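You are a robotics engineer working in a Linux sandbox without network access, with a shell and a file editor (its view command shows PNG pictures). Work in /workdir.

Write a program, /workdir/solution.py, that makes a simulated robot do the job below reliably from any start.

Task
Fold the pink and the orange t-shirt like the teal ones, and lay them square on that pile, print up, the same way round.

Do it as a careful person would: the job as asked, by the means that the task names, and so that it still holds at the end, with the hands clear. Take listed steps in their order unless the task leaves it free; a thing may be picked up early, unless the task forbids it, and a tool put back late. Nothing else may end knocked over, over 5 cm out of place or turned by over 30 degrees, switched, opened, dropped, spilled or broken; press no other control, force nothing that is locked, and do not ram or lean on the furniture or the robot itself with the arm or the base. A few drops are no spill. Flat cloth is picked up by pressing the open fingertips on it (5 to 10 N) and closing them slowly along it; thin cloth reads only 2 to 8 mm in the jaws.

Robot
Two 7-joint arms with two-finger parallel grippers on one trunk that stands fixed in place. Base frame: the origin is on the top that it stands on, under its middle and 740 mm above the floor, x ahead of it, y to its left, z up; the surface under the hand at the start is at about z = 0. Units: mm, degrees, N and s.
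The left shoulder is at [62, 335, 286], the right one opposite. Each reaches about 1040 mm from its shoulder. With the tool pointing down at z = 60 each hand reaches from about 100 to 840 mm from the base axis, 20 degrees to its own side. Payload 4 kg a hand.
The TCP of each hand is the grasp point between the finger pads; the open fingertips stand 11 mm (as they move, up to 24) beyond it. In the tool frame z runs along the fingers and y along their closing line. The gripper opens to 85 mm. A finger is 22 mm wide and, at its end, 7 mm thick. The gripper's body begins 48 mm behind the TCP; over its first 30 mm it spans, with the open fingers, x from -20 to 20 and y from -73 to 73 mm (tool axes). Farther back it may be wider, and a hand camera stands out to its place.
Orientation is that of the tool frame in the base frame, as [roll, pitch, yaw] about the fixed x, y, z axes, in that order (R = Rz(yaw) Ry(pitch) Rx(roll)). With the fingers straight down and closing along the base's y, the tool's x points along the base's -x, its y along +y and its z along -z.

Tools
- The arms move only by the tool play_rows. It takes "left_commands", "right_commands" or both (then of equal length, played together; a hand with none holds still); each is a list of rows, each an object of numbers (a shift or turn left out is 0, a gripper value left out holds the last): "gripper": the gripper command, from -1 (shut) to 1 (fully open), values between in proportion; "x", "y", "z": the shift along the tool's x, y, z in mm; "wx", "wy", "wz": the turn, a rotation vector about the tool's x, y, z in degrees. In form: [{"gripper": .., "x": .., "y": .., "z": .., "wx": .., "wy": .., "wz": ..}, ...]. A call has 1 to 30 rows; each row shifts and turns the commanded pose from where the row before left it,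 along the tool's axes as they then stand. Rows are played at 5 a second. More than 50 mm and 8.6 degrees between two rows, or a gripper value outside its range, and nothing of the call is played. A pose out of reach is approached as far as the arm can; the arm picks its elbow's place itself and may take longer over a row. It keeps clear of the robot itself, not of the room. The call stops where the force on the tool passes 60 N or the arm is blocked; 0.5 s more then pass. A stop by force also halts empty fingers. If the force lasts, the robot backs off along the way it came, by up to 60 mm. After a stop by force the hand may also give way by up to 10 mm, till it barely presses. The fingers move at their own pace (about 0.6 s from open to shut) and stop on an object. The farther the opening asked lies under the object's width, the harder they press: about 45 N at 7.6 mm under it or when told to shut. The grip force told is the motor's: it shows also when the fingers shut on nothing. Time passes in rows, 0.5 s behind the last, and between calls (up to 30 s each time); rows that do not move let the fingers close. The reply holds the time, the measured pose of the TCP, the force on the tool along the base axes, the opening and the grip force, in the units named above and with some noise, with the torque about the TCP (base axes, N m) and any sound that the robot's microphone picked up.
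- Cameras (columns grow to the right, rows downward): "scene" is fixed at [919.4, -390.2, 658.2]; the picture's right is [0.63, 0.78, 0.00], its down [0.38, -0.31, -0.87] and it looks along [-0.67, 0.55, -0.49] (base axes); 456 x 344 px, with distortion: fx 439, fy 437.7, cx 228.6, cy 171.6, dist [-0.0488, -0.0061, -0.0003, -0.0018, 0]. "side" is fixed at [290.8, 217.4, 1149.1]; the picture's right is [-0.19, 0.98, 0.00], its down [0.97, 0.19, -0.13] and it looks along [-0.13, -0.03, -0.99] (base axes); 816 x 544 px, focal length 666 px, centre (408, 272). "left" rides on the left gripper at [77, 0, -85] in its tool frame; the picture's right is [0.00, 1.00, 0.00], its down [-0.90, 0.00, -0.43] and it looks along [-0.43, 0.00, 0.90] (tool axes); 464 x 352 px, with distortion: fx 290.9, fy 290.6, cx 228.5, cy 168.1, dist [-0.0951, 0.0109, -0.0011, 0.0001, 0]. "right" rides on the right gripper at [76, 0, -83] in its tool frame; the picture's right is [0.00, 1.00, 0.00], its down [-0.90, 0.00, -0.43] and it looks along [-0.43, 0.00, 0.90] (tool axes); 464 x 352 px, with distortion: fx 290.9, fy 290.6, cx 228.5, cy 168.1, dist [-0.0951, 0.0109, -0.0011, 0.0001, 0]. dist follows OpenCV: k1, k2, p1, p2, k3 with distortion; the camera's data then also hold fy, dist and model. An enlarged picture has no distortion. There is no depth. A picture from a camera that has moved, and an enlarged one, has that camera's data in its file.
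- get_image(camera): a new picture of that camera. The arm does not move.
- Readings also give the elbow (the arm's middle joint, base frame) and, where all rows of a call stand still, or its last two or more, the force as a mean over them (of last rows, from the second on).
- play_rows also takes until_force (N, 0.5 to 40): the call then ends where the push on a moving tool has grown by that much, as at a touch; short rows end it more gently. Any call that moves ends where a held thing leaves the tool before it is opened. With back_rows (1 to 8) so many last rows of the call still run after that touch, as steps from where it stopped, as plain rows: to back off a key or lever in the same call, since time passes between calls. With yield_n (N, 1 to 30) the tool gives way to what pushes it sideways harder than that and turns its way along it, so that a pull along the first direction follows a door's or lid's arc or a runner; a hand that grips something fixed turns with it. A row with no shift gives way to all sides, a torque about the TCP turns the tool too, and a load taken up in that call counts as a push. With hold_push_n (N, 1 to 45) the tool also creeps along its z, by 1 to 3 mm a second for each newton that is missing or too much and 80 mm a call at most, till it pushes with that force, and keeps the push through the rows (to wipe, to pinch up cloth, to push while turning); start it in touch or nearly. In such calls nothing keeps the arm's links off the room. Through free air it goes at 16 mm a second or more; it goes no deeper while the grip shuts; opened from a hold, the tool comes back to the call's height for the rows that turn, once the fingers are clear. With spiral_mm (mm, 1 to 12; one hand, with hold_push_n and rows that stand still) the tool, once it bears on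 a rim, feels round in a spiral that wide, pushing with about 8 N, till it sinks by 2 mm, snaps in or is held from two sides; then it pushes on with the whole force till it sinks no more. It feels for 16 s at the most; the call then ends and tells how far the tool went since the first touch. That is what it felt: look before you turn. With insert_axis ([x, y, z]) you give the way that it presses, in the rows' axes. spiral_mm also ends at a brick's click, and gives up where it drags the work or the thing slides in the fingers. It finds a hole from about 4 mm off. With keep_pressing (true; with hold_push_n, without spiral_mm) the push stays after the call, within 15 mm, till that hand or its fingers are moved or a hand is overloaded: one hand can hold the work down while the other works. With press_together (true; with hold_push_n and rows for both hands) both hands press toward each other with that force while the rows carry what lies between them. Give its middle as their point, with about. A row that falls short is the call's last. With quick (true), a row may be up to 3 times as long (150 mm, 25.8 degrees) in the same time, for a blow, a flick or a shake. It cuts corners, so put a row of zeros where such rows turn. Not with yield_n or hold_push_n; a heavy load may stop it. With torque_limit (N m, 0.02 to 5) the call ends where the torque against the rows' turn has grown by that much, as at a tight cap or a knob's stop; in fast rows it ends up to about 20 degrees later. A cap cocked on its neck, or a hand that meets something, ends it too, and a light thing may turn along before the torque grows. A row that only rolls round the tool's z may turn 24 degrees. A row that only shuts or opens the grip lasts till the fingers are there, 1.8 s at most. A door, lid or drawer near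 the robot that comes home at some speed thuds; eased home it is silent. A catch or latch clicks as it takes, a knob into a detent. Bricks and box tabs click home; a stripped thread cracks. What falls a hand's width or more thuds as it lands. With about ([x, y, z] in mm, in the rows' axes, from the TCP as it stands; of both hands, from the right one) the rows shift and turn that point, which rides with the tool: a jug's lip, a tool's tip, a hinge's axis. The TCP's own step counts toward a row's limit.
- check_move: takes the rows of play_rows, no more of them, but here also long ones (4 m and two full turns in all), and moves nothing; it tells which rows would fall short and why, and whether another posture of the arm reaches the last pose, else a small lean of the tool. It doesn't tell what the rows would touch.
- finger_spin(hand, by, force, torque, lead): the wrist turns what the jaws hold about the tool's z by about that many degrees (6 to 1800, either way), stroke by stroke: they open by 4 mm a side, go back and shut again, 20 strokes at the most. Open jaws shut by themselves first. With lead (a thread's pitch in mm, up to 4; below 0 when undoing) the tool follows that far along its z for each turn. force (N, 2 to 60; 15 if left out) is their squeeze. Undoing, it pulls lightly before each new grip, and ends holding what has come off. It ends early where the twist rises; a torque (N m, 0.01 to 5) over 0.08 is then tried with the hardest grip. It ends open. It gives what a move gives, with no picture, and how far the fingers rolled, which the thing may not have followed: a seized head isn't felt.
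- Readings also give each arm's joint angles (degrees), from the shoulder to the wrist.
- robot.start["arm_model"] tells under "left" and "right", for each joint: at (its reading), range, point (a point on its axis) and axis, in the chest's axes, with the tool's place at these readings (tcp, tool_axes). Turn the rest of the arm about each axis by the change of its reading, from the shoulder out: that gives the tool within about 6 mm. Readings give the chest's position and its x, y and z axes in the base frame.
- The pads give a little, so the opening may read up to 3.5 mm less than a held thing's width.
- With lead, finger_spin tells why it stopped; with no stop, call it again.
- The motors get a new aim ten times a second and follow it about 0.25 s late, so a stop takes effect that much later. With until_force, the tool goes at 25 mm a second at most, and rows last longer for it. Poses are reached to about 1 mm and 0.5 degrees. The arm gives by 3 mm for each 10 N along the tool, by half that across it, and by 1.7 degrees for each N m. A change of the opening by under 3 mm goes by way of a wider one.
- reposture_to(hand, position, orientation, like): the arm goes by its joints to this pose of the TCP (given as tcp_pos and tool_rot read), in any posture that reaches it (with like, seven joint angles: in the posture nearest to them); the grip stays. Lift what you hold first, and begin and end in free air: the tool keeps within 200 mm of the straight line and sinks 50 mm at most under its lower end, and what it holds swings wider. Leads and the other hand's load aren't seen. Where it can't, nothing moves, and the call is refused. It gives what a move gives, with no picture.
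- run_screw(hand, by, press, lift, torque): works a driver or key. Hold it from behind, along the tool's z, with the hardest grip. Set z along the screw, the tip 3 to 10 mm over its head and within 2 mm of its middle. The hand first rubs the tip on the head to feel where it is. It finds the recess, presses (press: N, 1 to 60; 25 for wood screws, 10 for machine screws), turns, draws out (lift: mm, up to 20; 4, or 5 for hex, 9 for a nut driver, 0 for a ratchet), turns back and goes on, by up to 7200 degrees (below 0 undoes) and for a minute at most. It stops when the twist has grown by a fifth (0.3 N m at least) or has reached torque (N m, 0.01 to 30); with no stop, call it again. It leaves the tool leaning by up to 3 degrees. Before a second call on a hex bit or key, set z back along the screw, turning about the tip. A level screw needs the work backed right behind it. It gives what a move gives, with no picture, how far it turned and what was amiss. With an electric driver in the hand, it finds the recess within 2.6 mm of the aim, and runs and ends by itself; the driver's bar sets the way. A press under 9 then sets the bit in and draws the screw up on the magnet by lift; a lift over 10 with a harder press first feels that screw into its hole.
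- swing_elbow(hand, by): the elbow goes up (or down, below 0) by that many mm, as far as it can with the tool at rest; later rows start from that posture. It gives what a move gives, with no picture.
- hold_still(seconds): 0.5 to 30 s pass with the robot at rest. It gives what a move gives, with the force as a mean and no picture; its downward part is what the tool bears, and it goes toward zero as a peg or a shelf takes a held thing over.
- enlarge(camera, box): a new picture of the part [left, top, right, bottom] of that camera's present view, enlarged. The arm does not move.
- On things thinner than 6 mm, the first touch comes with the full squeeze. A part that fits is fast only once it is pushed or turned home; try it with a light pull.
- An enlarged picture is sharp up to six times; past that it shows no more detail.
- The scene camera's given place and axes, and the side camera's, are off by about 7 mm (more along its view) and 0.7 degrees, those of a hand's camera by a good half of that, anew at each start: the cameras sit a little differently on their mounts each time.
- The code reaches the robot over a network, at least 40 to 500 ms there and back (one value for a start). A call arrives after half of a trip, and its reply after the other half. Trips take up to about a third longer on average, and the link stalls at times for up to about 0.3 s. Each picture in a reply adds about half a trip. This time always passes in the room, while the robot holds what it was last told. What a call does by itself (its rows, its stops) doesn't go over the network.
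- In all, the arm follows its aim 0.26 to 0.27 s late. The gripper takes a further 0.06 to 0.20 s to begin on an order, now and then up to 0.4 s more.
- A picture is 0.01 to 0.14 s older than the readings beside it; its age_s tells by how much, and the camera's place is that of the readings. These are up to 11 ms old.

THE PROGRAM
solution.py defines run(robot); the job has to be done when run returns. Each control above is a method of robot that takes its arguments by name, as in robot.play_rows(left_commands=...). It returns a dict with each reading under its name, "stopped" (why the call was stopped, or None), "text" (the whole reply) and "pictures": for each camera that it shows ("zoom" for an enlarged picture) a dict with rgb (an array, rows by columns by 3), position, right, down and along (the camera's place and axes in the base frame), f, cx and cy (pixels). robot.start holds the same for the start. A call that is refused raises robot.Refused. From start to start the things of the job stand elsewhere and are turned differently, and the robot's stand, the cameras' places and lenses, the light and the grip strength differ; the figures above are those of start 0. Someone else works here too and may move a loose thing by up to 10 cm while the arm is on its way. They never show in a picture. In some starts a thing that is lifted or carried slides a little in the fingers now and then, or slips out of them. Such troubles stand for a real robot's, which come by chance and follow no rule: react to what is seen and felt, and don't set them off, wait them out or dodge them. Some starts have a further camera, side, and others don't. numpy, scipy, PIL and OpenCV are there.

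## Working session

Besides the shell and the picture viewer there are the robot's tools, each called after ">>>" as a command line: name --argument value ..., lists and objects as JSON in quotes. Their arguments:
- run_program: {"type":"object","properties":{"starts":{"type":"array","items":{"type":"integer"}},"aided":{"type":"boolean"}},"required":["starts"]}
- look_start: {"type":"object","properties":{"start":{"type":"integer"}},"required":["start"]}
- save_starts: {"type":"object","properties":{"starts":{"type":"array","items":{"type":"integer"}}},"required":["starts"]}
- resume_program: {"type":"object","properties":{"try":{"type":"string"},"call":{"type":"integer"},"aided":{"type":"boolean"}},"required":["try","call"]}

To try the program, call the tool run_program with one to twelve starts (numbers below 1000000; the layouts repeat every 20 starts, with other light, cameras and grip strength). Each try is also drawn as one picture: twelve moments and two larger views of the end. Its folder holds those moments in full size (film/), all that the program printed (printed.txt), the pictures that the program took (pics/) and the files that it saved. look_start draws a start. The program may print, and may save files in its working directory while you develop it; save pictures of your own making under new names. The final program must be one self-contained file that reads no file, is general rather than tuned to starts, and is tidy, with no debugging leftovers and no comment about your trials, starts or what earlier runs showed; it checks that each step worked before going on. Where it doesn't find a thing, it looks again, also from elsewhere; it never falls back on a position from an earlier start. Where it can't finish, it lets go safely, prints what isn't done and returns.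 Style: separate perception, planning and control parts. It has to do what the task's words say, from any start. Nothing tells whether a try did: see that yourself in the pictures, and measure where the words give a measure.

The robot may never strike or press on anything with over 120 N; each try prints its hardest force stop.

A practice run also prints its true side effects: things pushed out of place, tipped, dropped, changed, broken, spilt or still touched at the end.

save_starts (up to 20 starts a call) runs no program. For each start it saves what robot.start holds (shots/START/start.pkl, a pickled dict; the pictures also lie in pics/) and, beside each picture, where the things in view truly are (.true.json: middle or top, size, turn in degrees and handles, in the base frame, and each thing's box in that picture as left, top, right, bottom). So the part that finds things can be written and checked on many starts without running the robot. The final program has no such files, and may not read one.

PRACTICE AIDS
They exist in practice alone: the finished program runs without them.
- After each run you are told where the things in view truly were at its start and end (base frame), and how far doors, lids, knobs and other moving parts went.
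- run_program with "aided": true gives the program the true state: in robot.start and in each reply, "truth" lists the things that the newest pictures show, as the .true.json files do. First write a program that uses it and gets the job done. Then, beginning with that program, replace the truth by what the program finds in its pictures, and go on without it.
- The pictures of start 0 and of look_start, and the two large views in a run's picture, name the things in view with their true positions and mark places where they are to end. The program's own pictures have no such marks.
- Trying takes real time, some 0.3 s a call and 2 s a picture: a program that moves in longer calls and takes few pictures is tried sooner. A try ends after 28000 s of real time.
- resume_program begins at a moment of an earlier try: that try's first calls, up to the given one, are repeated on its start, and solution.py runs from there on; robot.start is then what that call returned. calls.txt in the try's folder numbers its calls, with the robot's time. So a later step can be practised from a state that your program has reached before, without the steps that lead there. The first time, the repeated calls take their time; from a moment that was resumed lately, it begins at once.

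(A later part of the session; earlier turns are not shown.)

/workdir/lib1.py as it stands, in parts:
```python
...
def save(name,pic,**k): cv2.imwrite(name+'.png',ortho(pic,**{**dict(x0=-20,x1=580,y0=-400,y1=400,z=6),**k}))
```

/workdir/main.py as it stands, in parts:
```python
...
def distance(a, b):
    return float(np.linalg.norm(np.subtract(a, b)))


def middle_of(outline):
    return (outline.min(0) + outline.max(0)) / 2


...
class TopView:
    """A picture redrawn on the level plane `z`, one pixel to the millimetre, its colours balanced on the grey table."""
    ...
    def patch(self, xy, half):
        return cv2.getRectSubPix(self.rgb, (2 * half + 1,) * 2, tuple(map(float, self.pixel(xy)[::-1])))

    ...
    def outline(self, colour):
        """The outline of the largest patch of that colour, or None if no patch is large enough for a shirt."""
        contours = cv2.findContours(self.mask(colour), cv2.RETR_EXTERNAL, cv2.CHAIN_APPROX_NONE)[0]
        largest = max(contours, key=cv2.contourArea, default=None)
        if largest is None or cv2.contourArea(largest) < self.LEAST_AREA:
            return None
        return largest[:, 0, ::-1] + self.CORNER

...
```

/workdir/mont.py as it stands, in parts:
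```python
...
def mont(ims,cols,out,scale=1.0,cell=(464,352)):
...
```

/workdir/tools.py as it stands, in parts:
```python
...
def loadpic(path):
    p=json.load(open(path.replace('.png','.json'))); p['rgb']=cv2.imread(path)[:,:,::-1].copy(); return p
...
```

View /workdir/runs/024_start103/film.png

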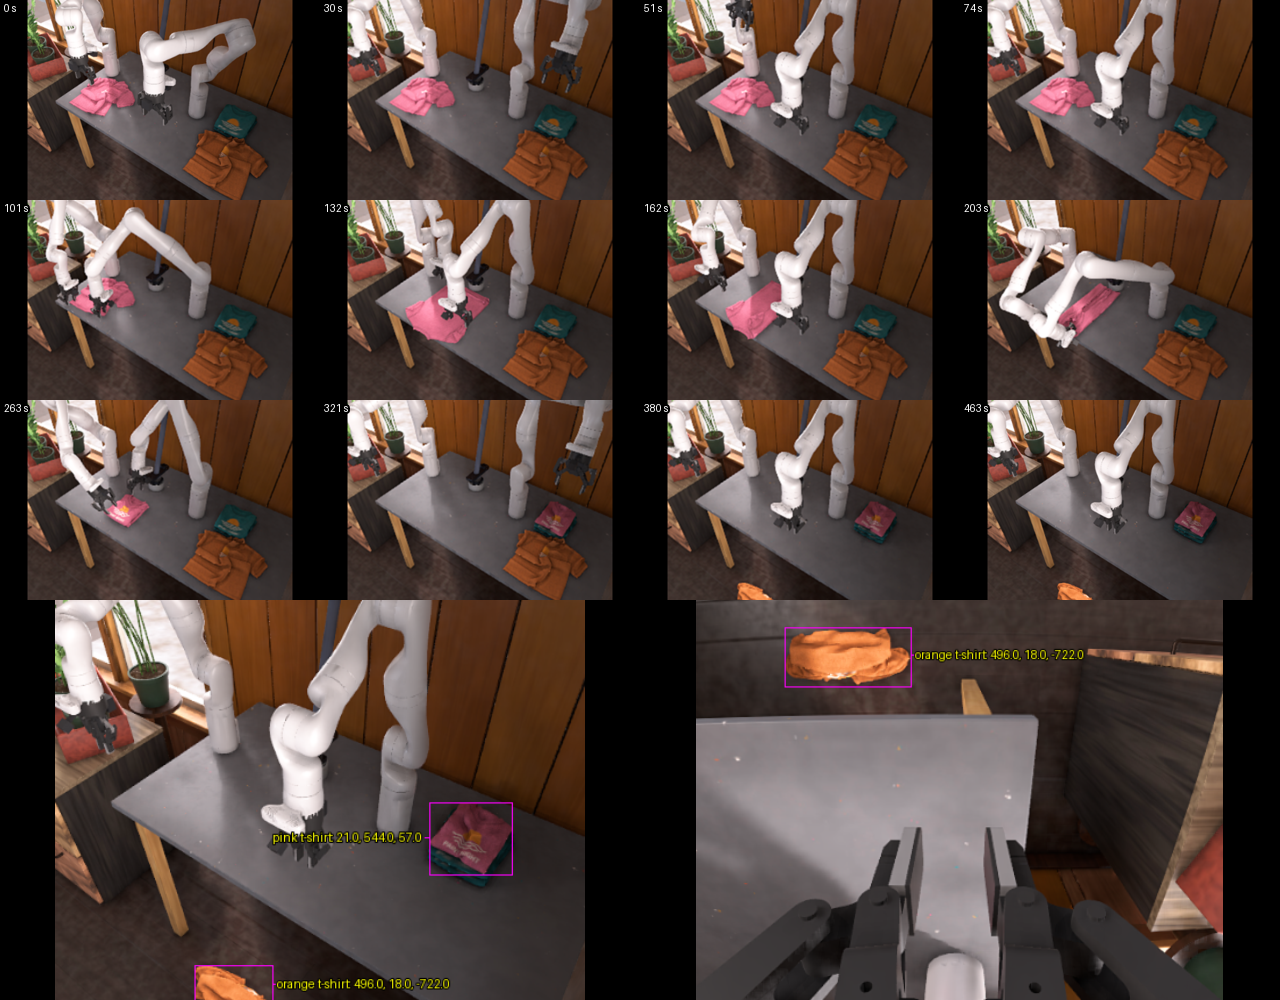

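```bash
cd /workdir && cp solution.py main_v7_run024.py && ls runs/024_start103 && ls runs/024_start103/film && tail -45 runs/024_start103/calls.txt | cut -c1-220 && sed -n 320,632p main.py
```

```text
calls.txt
film
film.png
pics
printed.txt
solution.py
00_0s.png
01_30s.png
02_51s.png
03_74s.png
04_101s.png
05_132s.png
06_162s.png
07_203s.png
08_263s.png
09_321s.png
10_380s.png
11_463s.png
144 352.1 s play_rows
145 353.6 s play_rows
146 356.4 s play_rows
147 363.6 s reposture_to
148 367.8 s reposture_to
149 372.9 s reposture_to
150 374.6 s play_rows
151 374.7 s get_image
152 380.1 s reposture_to
153 384.3 s reposture_to
154 386.0 s play_rows
155 386.0 s get_image
156 390.6 s reposture_to
157 394.2 s reposture_to
158 395.4 s play_rows
159 395.4 s get_image
160 399.4 s reposture_to
161 402.8 s reposture_to
162 404.0 s play_rows
163 404.1 s get_image
164 407.8 s reposture_to
165 411.3 s reposture_to
166 412.4 s play_rows
167 412.5 s get_image
168 415.8 s play_rows
169 417.4 s reposture_to
170 420.8 s reposture_to
171 424.8 s reposture_to
172 426.0 s play_rows
173 426.0 s get_image
174 429.1 s play_rows
175 430.7 s reposture_to
176 434.6 s reposture_to
177 438.6 s reposture_to
178 440.3 s play_rows
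179 440.3 s get_image
180 443.7 s play_rows
181 445.3 s reposture_to
182 449.2 s reposture_to
183 453.2 s reposture_to
184 454.4 s play_rows
185 454.4 s get_image
186 457.7 s play_rows
187 459.3 s reposture_to
188 463.2 s reposture_to
        width = self.width if width is None else width
        dip = np.clip(0.7 * ((self.spot + width * self.out)[0] - self.ledge - 3), 0, width / 2)
        rot = leant(self.rot, np.degrees(np.arcsin(dip / max(width, 1))), self.outward + 180)
        across = rot[:, 1] * np.sign(rot[:2, 1] @ self.out)
        # The fingers swing on links 57 mm long, so they reach less far when open.
        reach = (TIP - 57.0 + np.sqrt(57.0 ** 2 - (width / 2 - 5.5) ** 2)) * rot[:, 2]
        inner, outer = (min((reach + side * across * (width / 2 + back) + edge * rot[:, 0])[2]
                            for back in (0, 7) for edge in (-11, 11)) for side in (-1, 1))
        z = self.thick - inner if dip else max(self.thick - inner, -outer)
        return Pose(at(self.spot - (reach - across * width / 2)[:2], z + height), rot, width)

    def finds_edge(self, view, colour):
        """Whether the view shows the cloth's edge where this pinch expects it; what lies off the table is left out."""
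        steps = np.arange(12, 30, 3)[:, None] * self.out
        inside, outside = self.edge - steps, self.edge + steps
        return view.shows(colour, inside).mean() > 0.25 and (view.shows(colour, outside) & (outside[:, 0] < self.ledge)).mean() < 0.5


def rest_pose(hand):
    return Pose([470, 330 * SIDE[hand], 260], tool(0), 85)


def view_pose(xy, z=560.0, yaw=0.0, lean=20.0):
    """The hand's camera above `xy`, looking nearly straight down."""
    rot = tool(yaw, lean, yaw)
    return Pose(at(xy, z) - rot @ CAMERA, rot, 85)


def elbow_up(hand, pose):
    """Joint angles near those of the plain elbow-up posture for this pose."""
    way = heading(pose.pos - 310 * pose.rot[:, 2] - SHOULDER[hand])
    s = -SIDE[hand]
    return [s * way, 20, 0, 90, 0, 70, s * wrap(heading(pose.rot[:, 0]) - way)]


def arc(start, end, rise, steps):
    """Poses that carry the fingertips over a half ellipse."""
    poses = []
    for a in np.linspace(0, np.pi, steps + 1)[1:]:
        tip = start.tip + (1 - np.cos(a)) / 2 * (end.tip - start.tip) + UP * rise * np.sin(a)
        poses.append(Pose.by_tip(tip, blend(start.rot, end.rot, a / np.pi)))
    return poses


def hem_pinches(hem):
    """A pinch across the hem at each of its corners; a hand far from its shoulder leans to reach."""
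    pinches = {}
    for hand, (corner, out) in zip(HANDS, hem):
        axis = (out + 90) % 180 - 90
        lean = np.clip((distance(corner, SHOULDER[hand][:2]) - 660) / 6, 0, 38)
        yaw = 78 if lean else np.clip(axis + 90, 70, 100)
        pinches[hand] = Pinch(corner - 14 * SIDE[hand] * unit(axis + 90), yaw - 90 + out - axis, tool(yaw, lean, yaw), 24, 38)
    return pinches


def hang_paths(start, half=148):
    """Lift the hem until the shirt hangs free before the robot, its print toward it."""
    y = np.mean([pose.tip[1] for pose in start.values()])
    return {h: [start[h].moved(90 * UP),
                Pose.by_tip([380, 0.72 * y + s * (half - 8), 300], blend(start[h].rot, tool(90), 0.4)),
                Pose.by_tip([400, 0.4 * y + s * half, 430], blend(start[h].rot, tool(90), 0.7)),
                Pose.by_tip([420, s * half, 430], tool(90))] for h, s in SIDE.items()}


def lay_paths(ledge, half=148):
    """Let the shirt down before the table and draw it in over the edge, which smooths it."""
    return {h: [Pose.by_tip([ledge + 58, s * half, 356], tool(90)),
                Pose.by_tip([ledge + 28, s * half, 176], tool(90)),
                Pose.by_tip([250, s * half, 40], tool(90 - 8 * s, 10, 180)),
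                Pose.by_tip([84, s * half, 12], tool(90 - 15 * s, 25, s * 150))] for h, s in SIDE.items()}


def side_pinches(shape, own, other):
    """On the side of the hand `own`: that hand takes the sleeve, the other reaches across to the hem."""
    f, s = shape.frame, SIDE[own]
    return {hand: Pinch(f.point(u, shape.side(u, s)), f.angle + 90 * s, tool(f.angle, lean, f.angle + 180), 28, 44, thick)
            for hand, u, lean, thick in ((own, shape.length - 110, 0, 5), (other, 55, 10, 2))}


def side_path(shape, pinch, start, line, height):
    """Carry a pinched side over the fold line at v = `line`."""
    u, v = shape.frame.local(pinch.spot)
    s = np.sign(v)
    flap = max(s * (v - line) + FOLD_LOOP, 0)
    end = Pose.by_tip(at(shape.frame.point(u, v - 2 * s * flap), height), leant(pinch.rot, 22, pinch.outward))
    return arc(start, end, 0.75 * flap + 5, 9)


def shoulder_pinches(strip, ledge):
    f, pinches = strip.frame, {}
    for h, s in SIDE.items():
        v = strip.side(strip.length - 70, s) - s * 20
        rot = leant(tool(f.angle + 90 * s, 6, f.angle + 180), 6, f.angle - 90 * s)
        pinches[h] = Pinch(f.point(strip.far_end(v), v), f.angle, rot, 28, 46, 5, ledge)
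    return pinches


class Halving:
    """Draws a strip out to where the arms have room, and carries its shoulders over onto its hem.

    Lifting the shoulders drags the hem along, so the way down is planned from a look at the hem.
    """
    STEPS, LOOK = 16, 11
    DRAG = 25

    def __init__(self, strip, pinches):
        f = strip.frame
        pull = max(168 - f.origin[0], 0)
        self.spots = {h: f.local(p.spot) - [strip.length, 0] for h, p in pinches.items()}
        self.collar = f.point(pull + strip.length, 0)
        self.starts = {h: Pose.by_tip(at(p.spot + pull * f.u, 35), p.rot) for h, p in pinches.items()}
        self.hem = Frame(f.point(pull + self.DRAG, 0), f.angle)
        self.up = {h: [self.starts[h]] + self.over(h)[:self.LOOK] for h in HANDS}

    def over(self, hand):
        (u, v), s, angle = self.spots[hand], SIDE[hand], self.hem.angle
        end = Pose.by_tip(at(self.hem.point(1 - u, v), 22), leant(tool(angle + 84 * s, 5, angle), 5, angle - 90 * s))
        return arc(self.starts[hand], end, 0.42 * distance(self.starts[hand].tip, end.tip), self.STEPS)

    def down(self, corners):
        middle = np.mean(corners, 0)
        self.hem = Frame(middle, heading(self.collar - middle))
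        return {h: self.over(h)[self.LOOK:] for h in HANDS}


def carry_rots(angle, lean=0.0, reach_round=0.0):
    """Orientations of the left hand at a pack's collar and of the right, which leans far over, at its fold."""
    return {"left": tool(angle + 83, 10 + lean, angle),
            "right": leant(tool(angle + 90, 37, angle + 90), 10 + lean + reach_round, angle + 180)}


def pack_pinches(pack, strip_length, ledge):
    """A pinch in the middle of each end; that at the open end goes deep enough for both collar and hem."""
    f, rots = pack.frame, carry_rots(pack.frame.angle)
    collar, fold = pack.collar_end, pack.fold_end
    uneven = np.clip(2 * (fold - collar + FOLD_LOOP) - strip_length, 4, 20)
    return {"left": Pinch(f.point(collar, 0), f.angle + 180, rots["left"], 40 + uneven, 60 + uneven),
            "right": Pinch(f.point(fold, 0), f.angle, rots["right"], 32, 52, 8, ledge)}


def carry_paths(stations, lean=6.0):
    """Both hands' paths through stations of (middle between the hands, heading, their distance, height).

    Beside the left arm's base the right hand leans farther, so that its forearm clears that arm.
    """
    paths = {h: [] for h in HANDS}
    for middle, angle, span, z in stations:
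        beside_base = middle[1] > 400 and middle[0] < 200
        rots = carry_rots(angle, lean, 6 + beside_base * np.clip(0.35 * (560 - middle[1]), 0, 25))
        for h, s in SIDE.items():
            paths[h].append(Pose.by_tip(at(middle - s * span / 2 * unit(angle), z), rots[h]))
    return paths


class Carry:
    """The way of a pinched pack round the left arm's base and down onto the pile, sagging between the hands.

    It stays low and far out, since a hand that is high and near brings its shoulder into a singular posture.
    """
    SLACK = 45

    def __init__(self, pack, pinches, target, height):
        f = pack.frame
        span = distance(pinches["left"].spot, pinches["right"].spot)
        middle = (pinches["left"].spot + pinches["right"].spot) / 2
        goal, angle = target.point(*f.local(middle)), target.angle
        near = span - self.SLACK
        sag = np.sqrt(span ** 2 - near ** 2) / 2
        low = 155
        top = max(height + 110, low)
        self.lift = carry_paths([(middle + 20 * f.u, f.angle, near, sag + 45), ((360, 10), -5, near, 190)], 5)
        self.legs = [carry_paths([(xy, way, near, z) for xy, way, z in leg]) for leg in (
            [((420, 60), -18, low), ((470, 180), -40, low), ((445, 400), -60, low)], [((330, 570), -50, top)],
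            [(target.point(150, 35), angle - 25, top)], [(goal, angle, top)])]
        self.lower = carry_paths([(goal, angle, near, height + sag + 32), (goal, angle, (span + near) / 2, height + 0.7 * sag + 19),
                                  (goal, angle, span + 3, height + 21)], 5)
        self.leave = [Pose([330, 330, 220 + height], tool(70, 35, 90)), Pose([400, 50, 280], tool(40, 10, 90)), rest_pose("right")]
        # If the lower half hangs down after the lift, it is laid out under the upper half again.
        self.back = carry_paths([((330, -20), 0, near, 215), ((225, -40), 0, near, 215), ((235, -40), 0, near, 165),
                                 ((330, -40), 0, near, 100), ((380, -40), 0, span, 45), ((380, -40), 0, span, 20)], 5)


def peek_path(pose, pinch):
    return [pose.moved(at(-10 * pinch.out, 35)), pose.moved(at(-45 * pinch.out, 85))]


def release_path(pose, width=26.0):
    """Open on the spot and draw the fingers out along their length."""
    out = pose.moved(-45 * pose.rot[:, 2], width)
    return [pose.moved(0.2 * k * UP, width) for k in (1, 2, 3)] + [out, out.moved(50 * UP)]


def withdrawal_path(hand, pose):
    rest = rest_pose(hand)
    return [Pose(at(pose.pos[:2] + [70, 15 * SIDE[hand]], max(pose.pos[2], 170)), blend(pose.rot, rest.rot, 0.3)), rest]


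def stroke_path(pose, outward, length=25.0, upright=0.0):
    """Open, and draw the inner finger outward over the pinched lip so that it lies down."""
    out = at(unit(outward), 0)
    end = Pose.by_tip(pose.tip + (14 + length) * out + 3 * UP, leant(pose.rot, upright, outward), 28)
    return [pose.moved(3 * out, 14), pose.moved(9 * out, 28), pose.moved(14 * out, 28),
            end, end.moved(40 * UP), end.moved(90 * UP - 10 * out)]


# ------------------------------------------------------------------- control
class Arms:
    """Moves both arms, and raises Trouble where one is stopped or falls short."""

    def __init__(self, robot):
        self.robot, self.state = robot, dict(robot.start)
        self.camera_error = {h: np.zeros(3) for h in HANDS}

    def call(self, name, **args):
        try:
            reply = getattr(self.robot, name)(**args)
        except self.robot.Refused as refusal:
            raise Trouble(f"{name} was refused: {refusal}") from None
        self.state.update(reply)
        if reply.get("stopped"):
            raise Trouble(reply["stopped"])
        return reply

    def pose(self, hand):
        rot = Rotation.from_euler("xyz", self.state[hand + "_tool_rot"], degrees=True).as_matrix()
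        return Pose(self.state[hand + "_tcp_pos"], rot)

    def width(self, hand):
        return self.state[hand + "_grip_width"]

    def rows(self, hand, poses):
        rows, last = [], self.pose(hand)
        for pose in poses:
            shift = last.rot.T @ (pose.pos - last.pos)
            turn = Rotation.from_matrix(last.rot.T @ pose.rot).as_rotvec(degrees=True)
            row = dict(zip(("x", "y", "z", "wx", "wy", "wz"), map(float, (*shift, *turn))))
            if pose.width is not None:
                row["gripper"] = float(np.clip(pose.width / 42.5 - 1, -1, 1))
            rows.append(row)
            last = pose
        return rows

    def subdivide(self, paths, step):
        last, fine = {h: self.pose(h) for h in paths}, {h: [] for h in paths}
        for poses in zip(*paths.values()):
            goal = dict(zip(paths, poses))
            turn = max(np.degrees(Rotation.from_matrix(last[h].rot.T @ goal[h].rot).magnitude()) for h in paths)
            shift = max(distance(goal[h].pos, last[h].pos) for h in paths)
            count = int(np.ceil(max(1, shift / step, turn / 8.0) - 0.05))
            for h in paths:
                fine[h] += [Pose(last[h].pos + t * (goal[h].pos - last[h].pos), blend(last[h].rot, goal[h].rot, t), goal[h].width)
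                            for t in np.arange(1, count + 1) / count]
            last = goal
        return fine

    def move(self, paths, step=45.0):
        """Take the hands through their equally long lists of poses together, `step` mm a row at most."""
        while any(paths.values()):
            fine = self.subdivide(paths, step)
            self.call("play_rows", **{h + "_commands": self.rows(h, fine[h][:30]) for h in fine})
            for h in fine:
                if distance(self.pose(h).pos, fine[h][:30][-1].pos) > 30:
                    raise Trouble(f"the {h} hand can't reach its place")
            paths = {h: fine[h][30:] for h in fine}

    def reposture(self, hand, pose):
        """Go to a pose in free air, in the plain elbow-up posture if there is a way to it."""
        goal = dict(hand=hand, position=pose.pos.tolist(), orientation=Rotation.from_matrix(pose.rot).as_euler("xyz", degrees=True).tolist())
        try:
            self.call("reposture_to", **goal, like=elbow_up(hand, pose))
        except Trouble:
            self.call("reposture_to", **goal)

    def ready(self, goals):
        """Take empty hands to poses in free air, first the hand that makes room for the other."""
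        def room(h):
            return SIDE[h] * (goals[h].pos[1] - self.pose(h).pos[1])

        for h in sorted(goals, key=room, reverse=True):
            self.reposture(h, goals[h])

    def home(self):
        self.ready({h: rest_pose(h) for h in HANDS})

    def withdraw(self):
        """Take empty hands up and then apart, each to its own side."""
        self.move({h: withdrawal_path(h, self.pose(h)) for h in HANDS})

    def raise_elbow(self, hand):
        self.call("swing_elbow", hand=hand, by=200)

    def picture(self, camera):
        pic = dict(self.call("get_image", camera=camera)["pictures"][camera])
        pic["position"] = np.array(pic["position"], float)
        if camera in HANDS:
            pic["position"] -= self.pose(camera).rot @ self.camera_error[camera]
        return pic

    def view(self, hand, z):
        return TopView(self.picture(hand), z)

    def view_from(self, hand, pose, z):
        """A view from that pose, with the fingers open and out of the way."""
        self.reposture(hand, pose)
        self.move({hand: [pose] * 3})
        return self.view(hand, z)

    def calibrate(self, hand, xy):
        """Two views from one place, a quarter turn apart, show how the camera sits askew on its mount."""
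        views = [self.view_from(hand, view_pose(xy, yaw=yaw), 10) for yaw in (90.0, 0.0)]
        error = np.linalg.solve([[1, 1], [-1, 1]], shift_between(*views, xy, 110, 25))
        self.camera_error[hand] = view_pose(xy).rot.T @ at(error, 0)
        return self.view(hand, 10)
```

```bash
cd /workdir && sed -n 122,150p runs/024_start103/calls.txt | cut -c1-200; ls runs/024_start103/pics | tr '\n' ' '; cat runs/024_start103/printed.txt; cat t_print.py | head -50; cat mont.py; cat tools.py | head -40
```

```text
122 294.1 s play_rows
123 299.5 s play_rows
124 302.4 s reposture_to
125 304.1 s play_rows
126 304.2 s get_image
127 306.9 s reposture_to
128 308.1 s play_rows
129 308.1 s get_image
130 315.8 s reposture_to
131 320.8 s reposture_to
132 321.9 s play_rows
133 322.0 s get_image
134 329.1 s reposture_to
135 333.7 s reposture_to
136 335.2 s play_rows
137 335.3 s get_image
138 335.6 s get_image
139 336.9 s play_rows
140 338.1 s play_rows
141 339.1 s play_rows
142 341.3 s play_rows
143 347.6 s play_rows
144 352.1 s play_rows
145 353.6 s play_rows
146 356.4 s play_rows
147 363.6 s reposture_to
148 367.8 s reposture_to
149 372.9 s reposture_to
150 374.6 s play_rows
000_left.json 000_left.png 000_right.json 000_right.png 000_scene.json 000_scene.png 000_side.json 000_side.png 008_left.json 008_left.png 012_left.json 012_left.png 013_left.json 013_left.png 019_right.json 019_right.png 023_right.json 023_right.png 024_right.json 024_right.png 030_left.json 030_left.png 034_left.json 034_left.png 040_right.json 040_right.png 046_left.json 046_left.png 047_right.json 047_right.png 062_right.json 062_right.png 067_left.json 067_left.png 068_right.json 068_right.png 080_right.json 080_right.png 085_right.json 085_right.png 086_left.json 086_left.png 098_right.json 098_right.png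 103_left.json 103_left.png 104_right.json 104_right.png 111_left.json 111_left.png 112_right.json 112_right.png 119_left.json 119_left.png 123_left.json 123_left.png 126_left.json 126_left.png 133_left.json 133_left.png 134_right.json 134_right.png 140_left.json 140_left.png 142_scene.json 142_scene.png 158_left.json 158_left.png 161_left.json 161_left.png 166_left.json 166_left.png 170_left.json 170_left.png 171_right.json 171_right.png 186_right.json 186_right.png 191_left.json 191_left.png 195_right.json 195_right.png 200_left.json 200_left.png 204_right.json 204_right.png 211_right.json 211_right.png 217_right.json 217_right.png 224_right.json 224_right.png The pink shirt is spread flat.
The pink shirt is folded in at the left.
The pink shirt is folded in at the right.
The pink shirt is folded in half.
Done: the pink shirt lies on the pile, 226 x 165 mm (the teal one: 218 x 177), 2 mm off its middle and turned by -3 degrees.
The orange shirt: stopped in row 20 (right hand): the held thing left the tool; the commanded pose is now the measured one.
The orange shirt: its hem corners can't be made out.
The orange shirt: its hem corners can't be made out.
The orange shirt: its hem corners can't be made out.
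Not done: the orange shirt, as it could not be spread flat.
import glob, numpy as np, cv2, json, pickle, sys
from tools import loadpic
import main as M
out=[]
for f in sorted(glob.glob('runs/020_start*/pics/*_left.png')):
    p=loadpic(f)
    for k in ('position','right','down','along'): p[k]=np.array(p[k])
    z=p['position'][2]
    if abs(z-560)>15 and abs(z-440)>15: continue
    if abs(z-440)<15 and p['position'][0]>150: continue
    v=M.TopView(p,18 if z>500 else 55)
    for c in ('pink','orange','teal'):
        o=v.outline(c)
        if o is None or np.ptp(o,axis=0).max()>280: continue
        m=M.middle_of(o)
        if z<500 and M.distance(m,[15,530])>80: continue
        if z>500 and M.distance(m,[280,0])>120: continue
        out.append((f[14:16]+'/'+f.split('/')[-1][:3],c,v.patch(m,150),o-m+150))
pickle.dump(out,open('v/packs.pkl','wb')); print(len(out))
import sys,cv2,numpy as np
def mont(ims,cols,out,scale=1.0,cell=(464,352)):
    w,h=int(cell[0]*scale),int(cell[1]*scale)
    rows=(len(ims)+cols-1)//cols
    M=np.zeros((rows*h,cols*w,3),np.uint8)
    for k,(name,i) in enumerate(ims):
        s=min(w/i.shape[1],h/i.shape[0]); i=cv2.resize(i,(int(i.shape[1]*s),int(i.shape[0]*s)),interpolation=cv2.INTER_AREA if s<1 else cv2.INTER_CUBIC)
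        cv2.putText(i,name,(3,14),0,0.5,(0,255,255),1)
        M[k//cols*h:k//cols*h+i.shape[0],k%cols*w:k%cols*w+i.shape[1]]=i
    cv2.imwrite(out,M)
if __name__=='__main__':
    mont([(f.split('/')[-1][:-4],cv2.imread(f)) for f in sys.argv[3:]],int(sys.argv[1]),'/workdir/v/m.png',float(sys.argv[2]))
import numpy as np, cv2, pickle, json
def project(p, P):
    P=np.asarray(P,float)
    d=P-np.asarray(p['position'])
    z=d@np.asarray(p['along']); x=d@np.asarray(p['right'])/z; y=d@np.asarray(p['down'])/z
    r2=x*x+y*y
    if 'dist' in p:
        k1,k2,p1,p2,k3=p['dist']
        k=1+k1*r2+k2*r2*r2+k3*r2**3
        x,y=x*k+2*p1*x*y+p2*(r2+2*x*x), y*k+p1*(r2+2*y*y)+2*p2*x*y
    u=p['f']*x+p['cx']; v=p.get('fy',p['f'])*y+p['cy']
    bad=(z<=0)|(r2>2.0)
    return np.stack([np.where(bad,-1e4,u),np.where(bad,-1e4,v)],-1)
def ortho(p, x0=-200,x1=520,y0=-480,y1=950,res=1.0,z=0,grid=True):
    # rows = x (down), cols = y (right)
    X,Y=np.meshgrid(np.arange(x0,x1,res),np.arange(y0,y1,res),indexing='ij')
    uv=project(p,np.stack([X,Y,np.full_like(X,z)],-1)).astype(np.float32)
    im=cv2.remap(np.ascontiguousarray(p['rgb'][:,:,::-1]),uv[...,0],uv[...,1],cv2.INTER_CUBIC)
    if grid: drawgrid(im,x0,x1,y0,y1,res)
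    return im
def drawgrid(im,x0,x1,y0,y1,res,step=100):
    for x in range(int(np.ceil(x0/step))*step,int(x1),step):
        for y in range(int(np.ceil(y0/step))*step,int(y1),step):
            cv2.drawMarker(im,(int((y-y0)/res),int((x-x0)/res)),(255,255,255),cv2.MARKER_CROSS,7,1)
        cv2.putText(im,str(x),(2,int((x-x0)/res)+4),0,0.4,(0,255,255),1)
    for y in range(int(np.ceil(y0/step))*step,int(y1),step):
        cv2.putText(im,str(y),(int((y-y0)/res)-12,12),0,0.4,(0,255,255),1)
def loadpic(path):
    p=json.load(open(path.replace('.png','.json'))); p['rgb']=cv2.imread(path)[:,:,::-1].copy(); return p
def start(i): return pickle.load(open(f'/workdir/shots/{i}/start.pkl','rb'))
```

```bash
cd /workdir && cat > ends.py <<'E'
import sys,glob
from PIL import Image, ImageDraw
run=sys.argv[1]
ds=sorted(glob.glob(f'runs/{run}_start*'))
W,H=420,330
out=Image.new('RGB',(W*4,H*((len(ds)+3)//4)))
for i,d in enumerate(ds):
    f=sorted(glob.glob(d+'/film/*.png'))[-1]
    im=Image.open(f).convert('RGB')
    im=im.resize((W,H))
    ImageDraw.Draw(im).text((4,4),d.split('_')[-1],fill=(255,255,0))
    out.paste(im,(W*(i%4),H*(i//4)))
out.save('ends.png')
E
python ends.py 024
```

```text
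(no output)
```

View /workdir/ends.png

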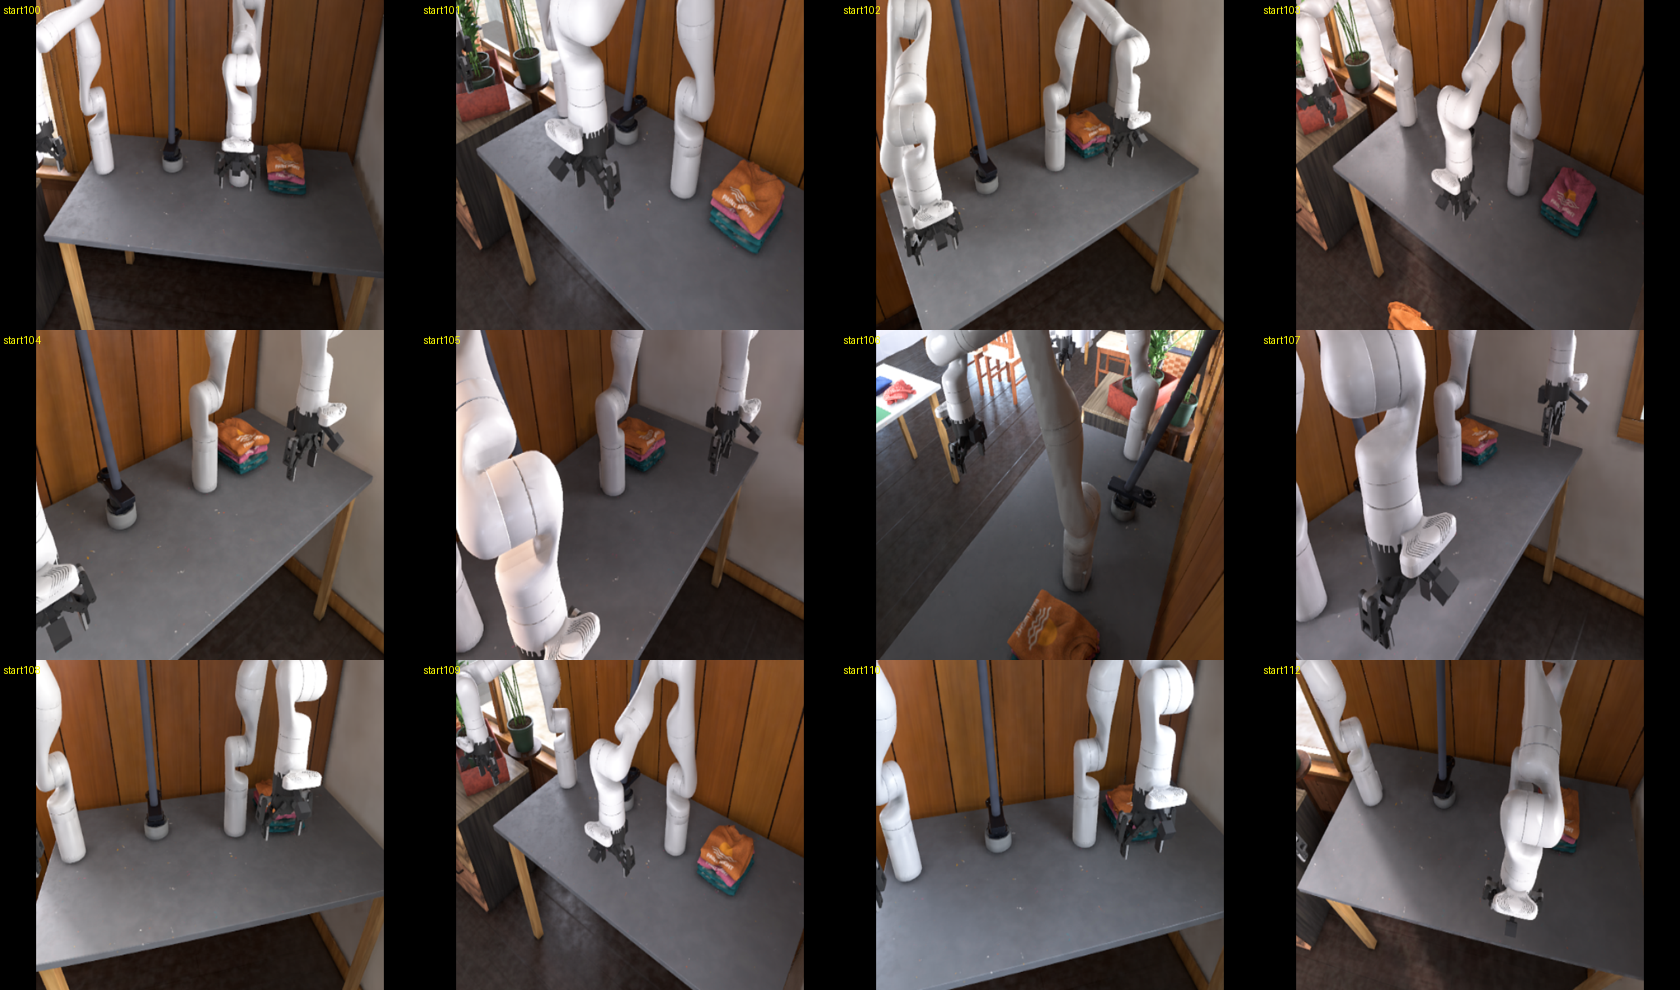

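```bash
cd /workdir && cat > piles.py <<'E'
import glob, numpy as np, cv2, sys
from tools import loadpic
import main as M
from mont import mont
run=sys.argv[1]
rows=[]
for d in sorted(glob.glob(f'runs/{run}_start*')):
    got={}
    for f in sorted(glob.glob(d+'/pics/*_left.png')):
        p=loadpic(f)
        for k in ('position','right','down','along'): p[k]=np.array(p[k])
        if abs(p['position'][2]-440)>15 or p['position'][0]>150: continue
        for c,z in (('orange',80),('pink',52),('teal',25)):
            v=M.TopView(p,z)
            o=v.outline(c)
            if o is not None and M.distance(M.middle_of(o),[15,530])<80 and np.ptp(o,axis=0).max()<280:
                ctr=[12,495] if int(d.split('start')[1])%20==12 else [12,545]
                got.setdefault(c,np.clip(v.patch(ctr,145),0,255).astype(np.uint8)[:,:,::-1].copy())
                break
    for c in ('teal','pink','orange'):
        im=got.get(c,np.zeros((291,291,3),np.uint8))
        im=np.clip(im*(150/max(np.percentile(im,90),1)),0,255).astype(np.uint8)
        rows.append((d.split('start')[1]+' '+c,im))
mont(rows[:18],6,'v/piles_a.png',1,(291,291))
if rows[18:]: mont(rows[18:],6,'v/piles_b.png',1,(291,291))
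E
python piles.py 024
```

```text
(no output)
```

View /workdir/v/piles_a.png

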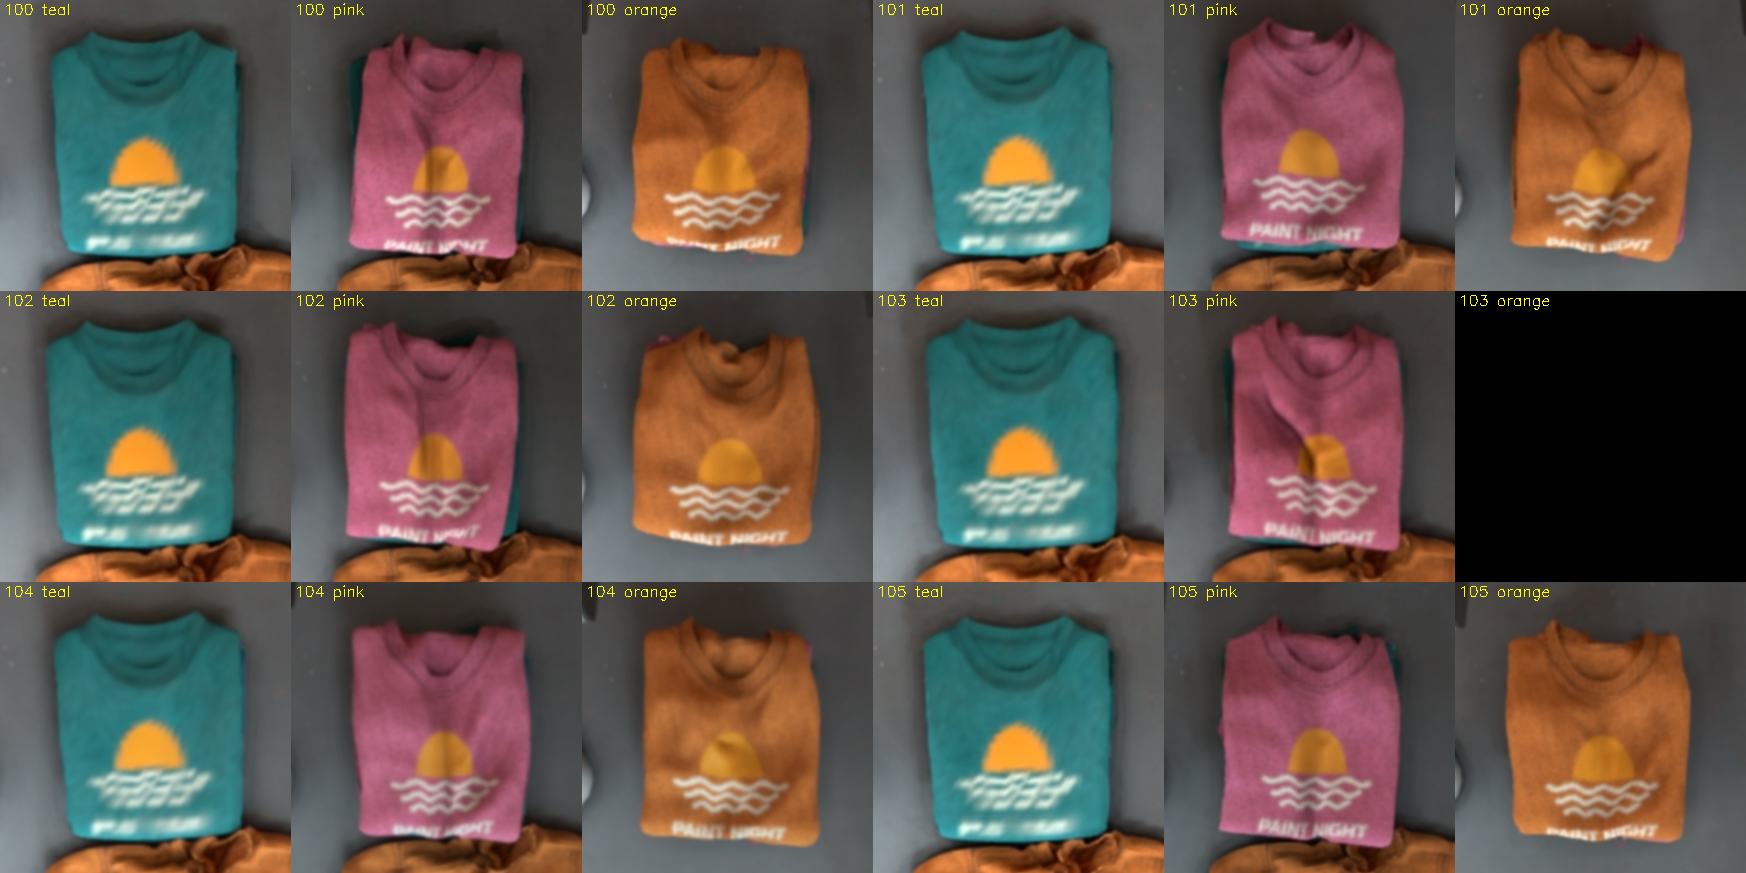

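View /workdir/v/piles_b.png

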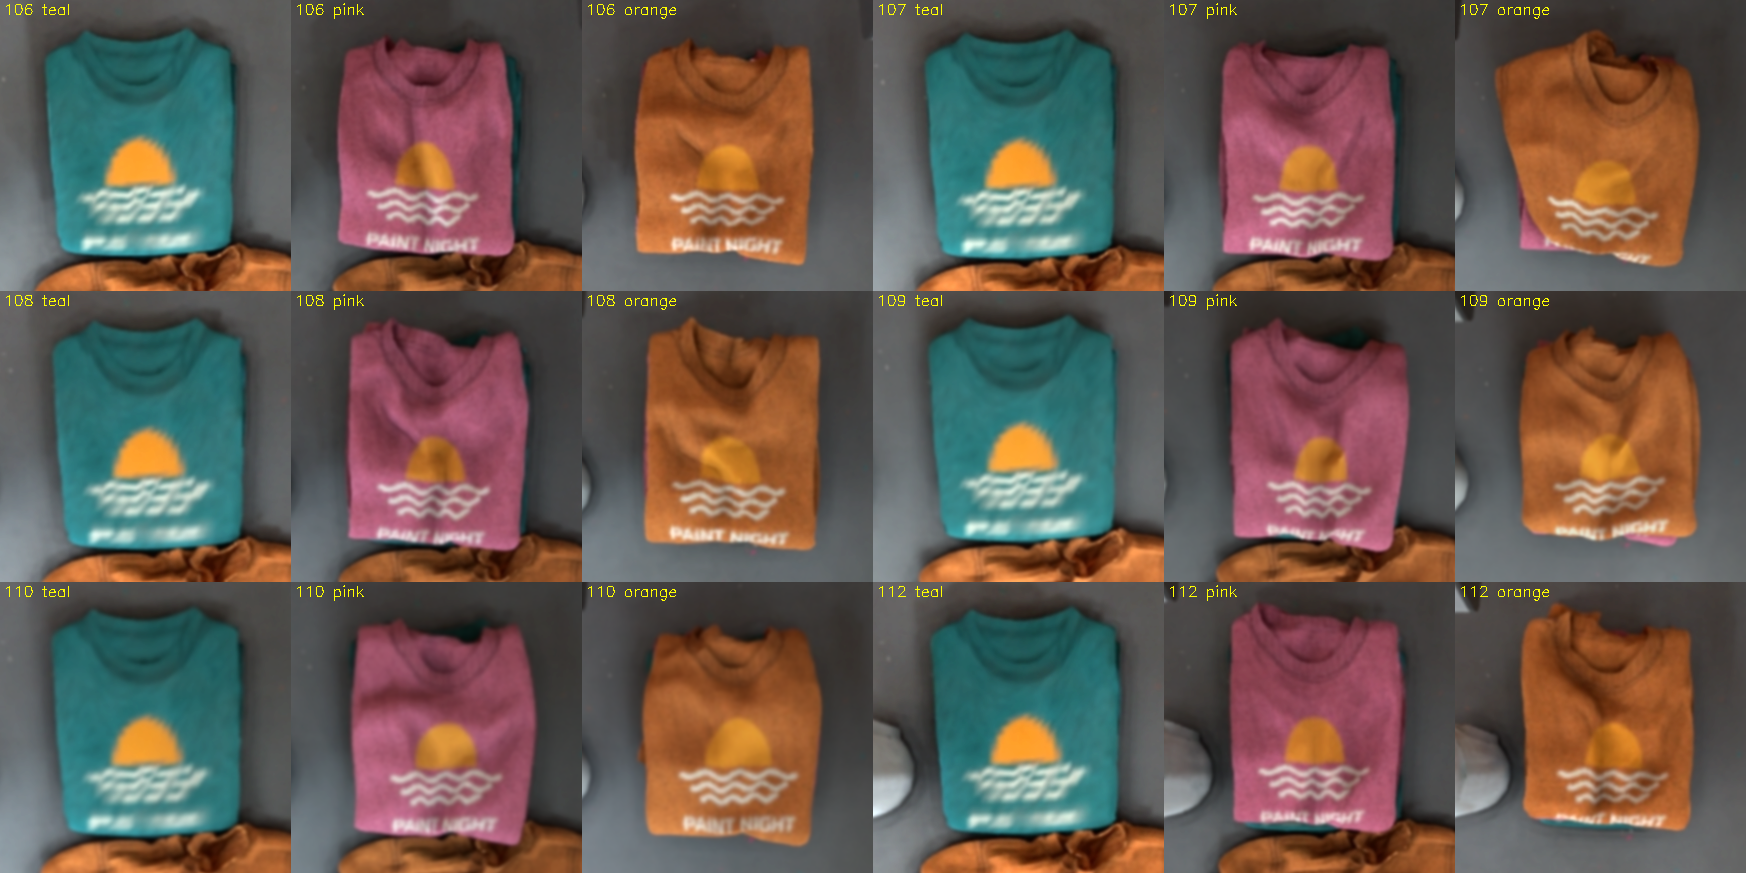

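```bash
cd /workdir && grep -l "left the tool\|slipped" runs/*/printed.txt | while read f; do echo "$f: $(grep -h 'left the tool\|slipped' $f | cut -c1-150 | head -3 | tr '\n' '|')"; done; ls runs/024_start107/pics/*.png | tail -22 | tr '\n' ' '; python mont.py 4 1 runs/024_start103/pics/{166_left,170_left,171_right,186_right}.png; cp v/m.png v/m103.png; python mont.py 5 0.75 $(ls runs/024_start107/pics/*.png | tail -20)
```

```text
runs/024_start103/printed.txt: The orange shirt: stopped in row 20 (right hand): the held thing left the tool; the commanded pose is now the measured one.|
runs/024_start107/printed.txt: The orange shirt: its hem slipped from the fingers.|
runs/024_start107/pics/207_left.png runs/024_start107/pics/218_right.png runs/024_start107/pics/222_left.png runs/024_start107/pics/223_right.png runs/024_start107/pics/230_left.png runs/024_start107/pics/231_right.png runs/024_start107/pics/237_left.png runs/024_start107/pics/241_left.png runs/024_start107/pics/244_left.png runs/024_start107/pics/250_left.png runs/024_start107/pics/251_right.png runs/024_start107/pics/257_left.png runs/024_start107/pics/259_scene.png runs/024_start107/pics/268_right.png runs/024_start107/pics/271_left.png runs/024_start107/pics/274_left.png runs/024_start107/pics/280_left.png runs/024_start107/pics/281_right.png runs/024_start107/pics/287_left.png runs/024_start107/pics/289_scene.png runs/024_start107/pics/303_left.png runs/024_start107/pics/307_left.png 
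```

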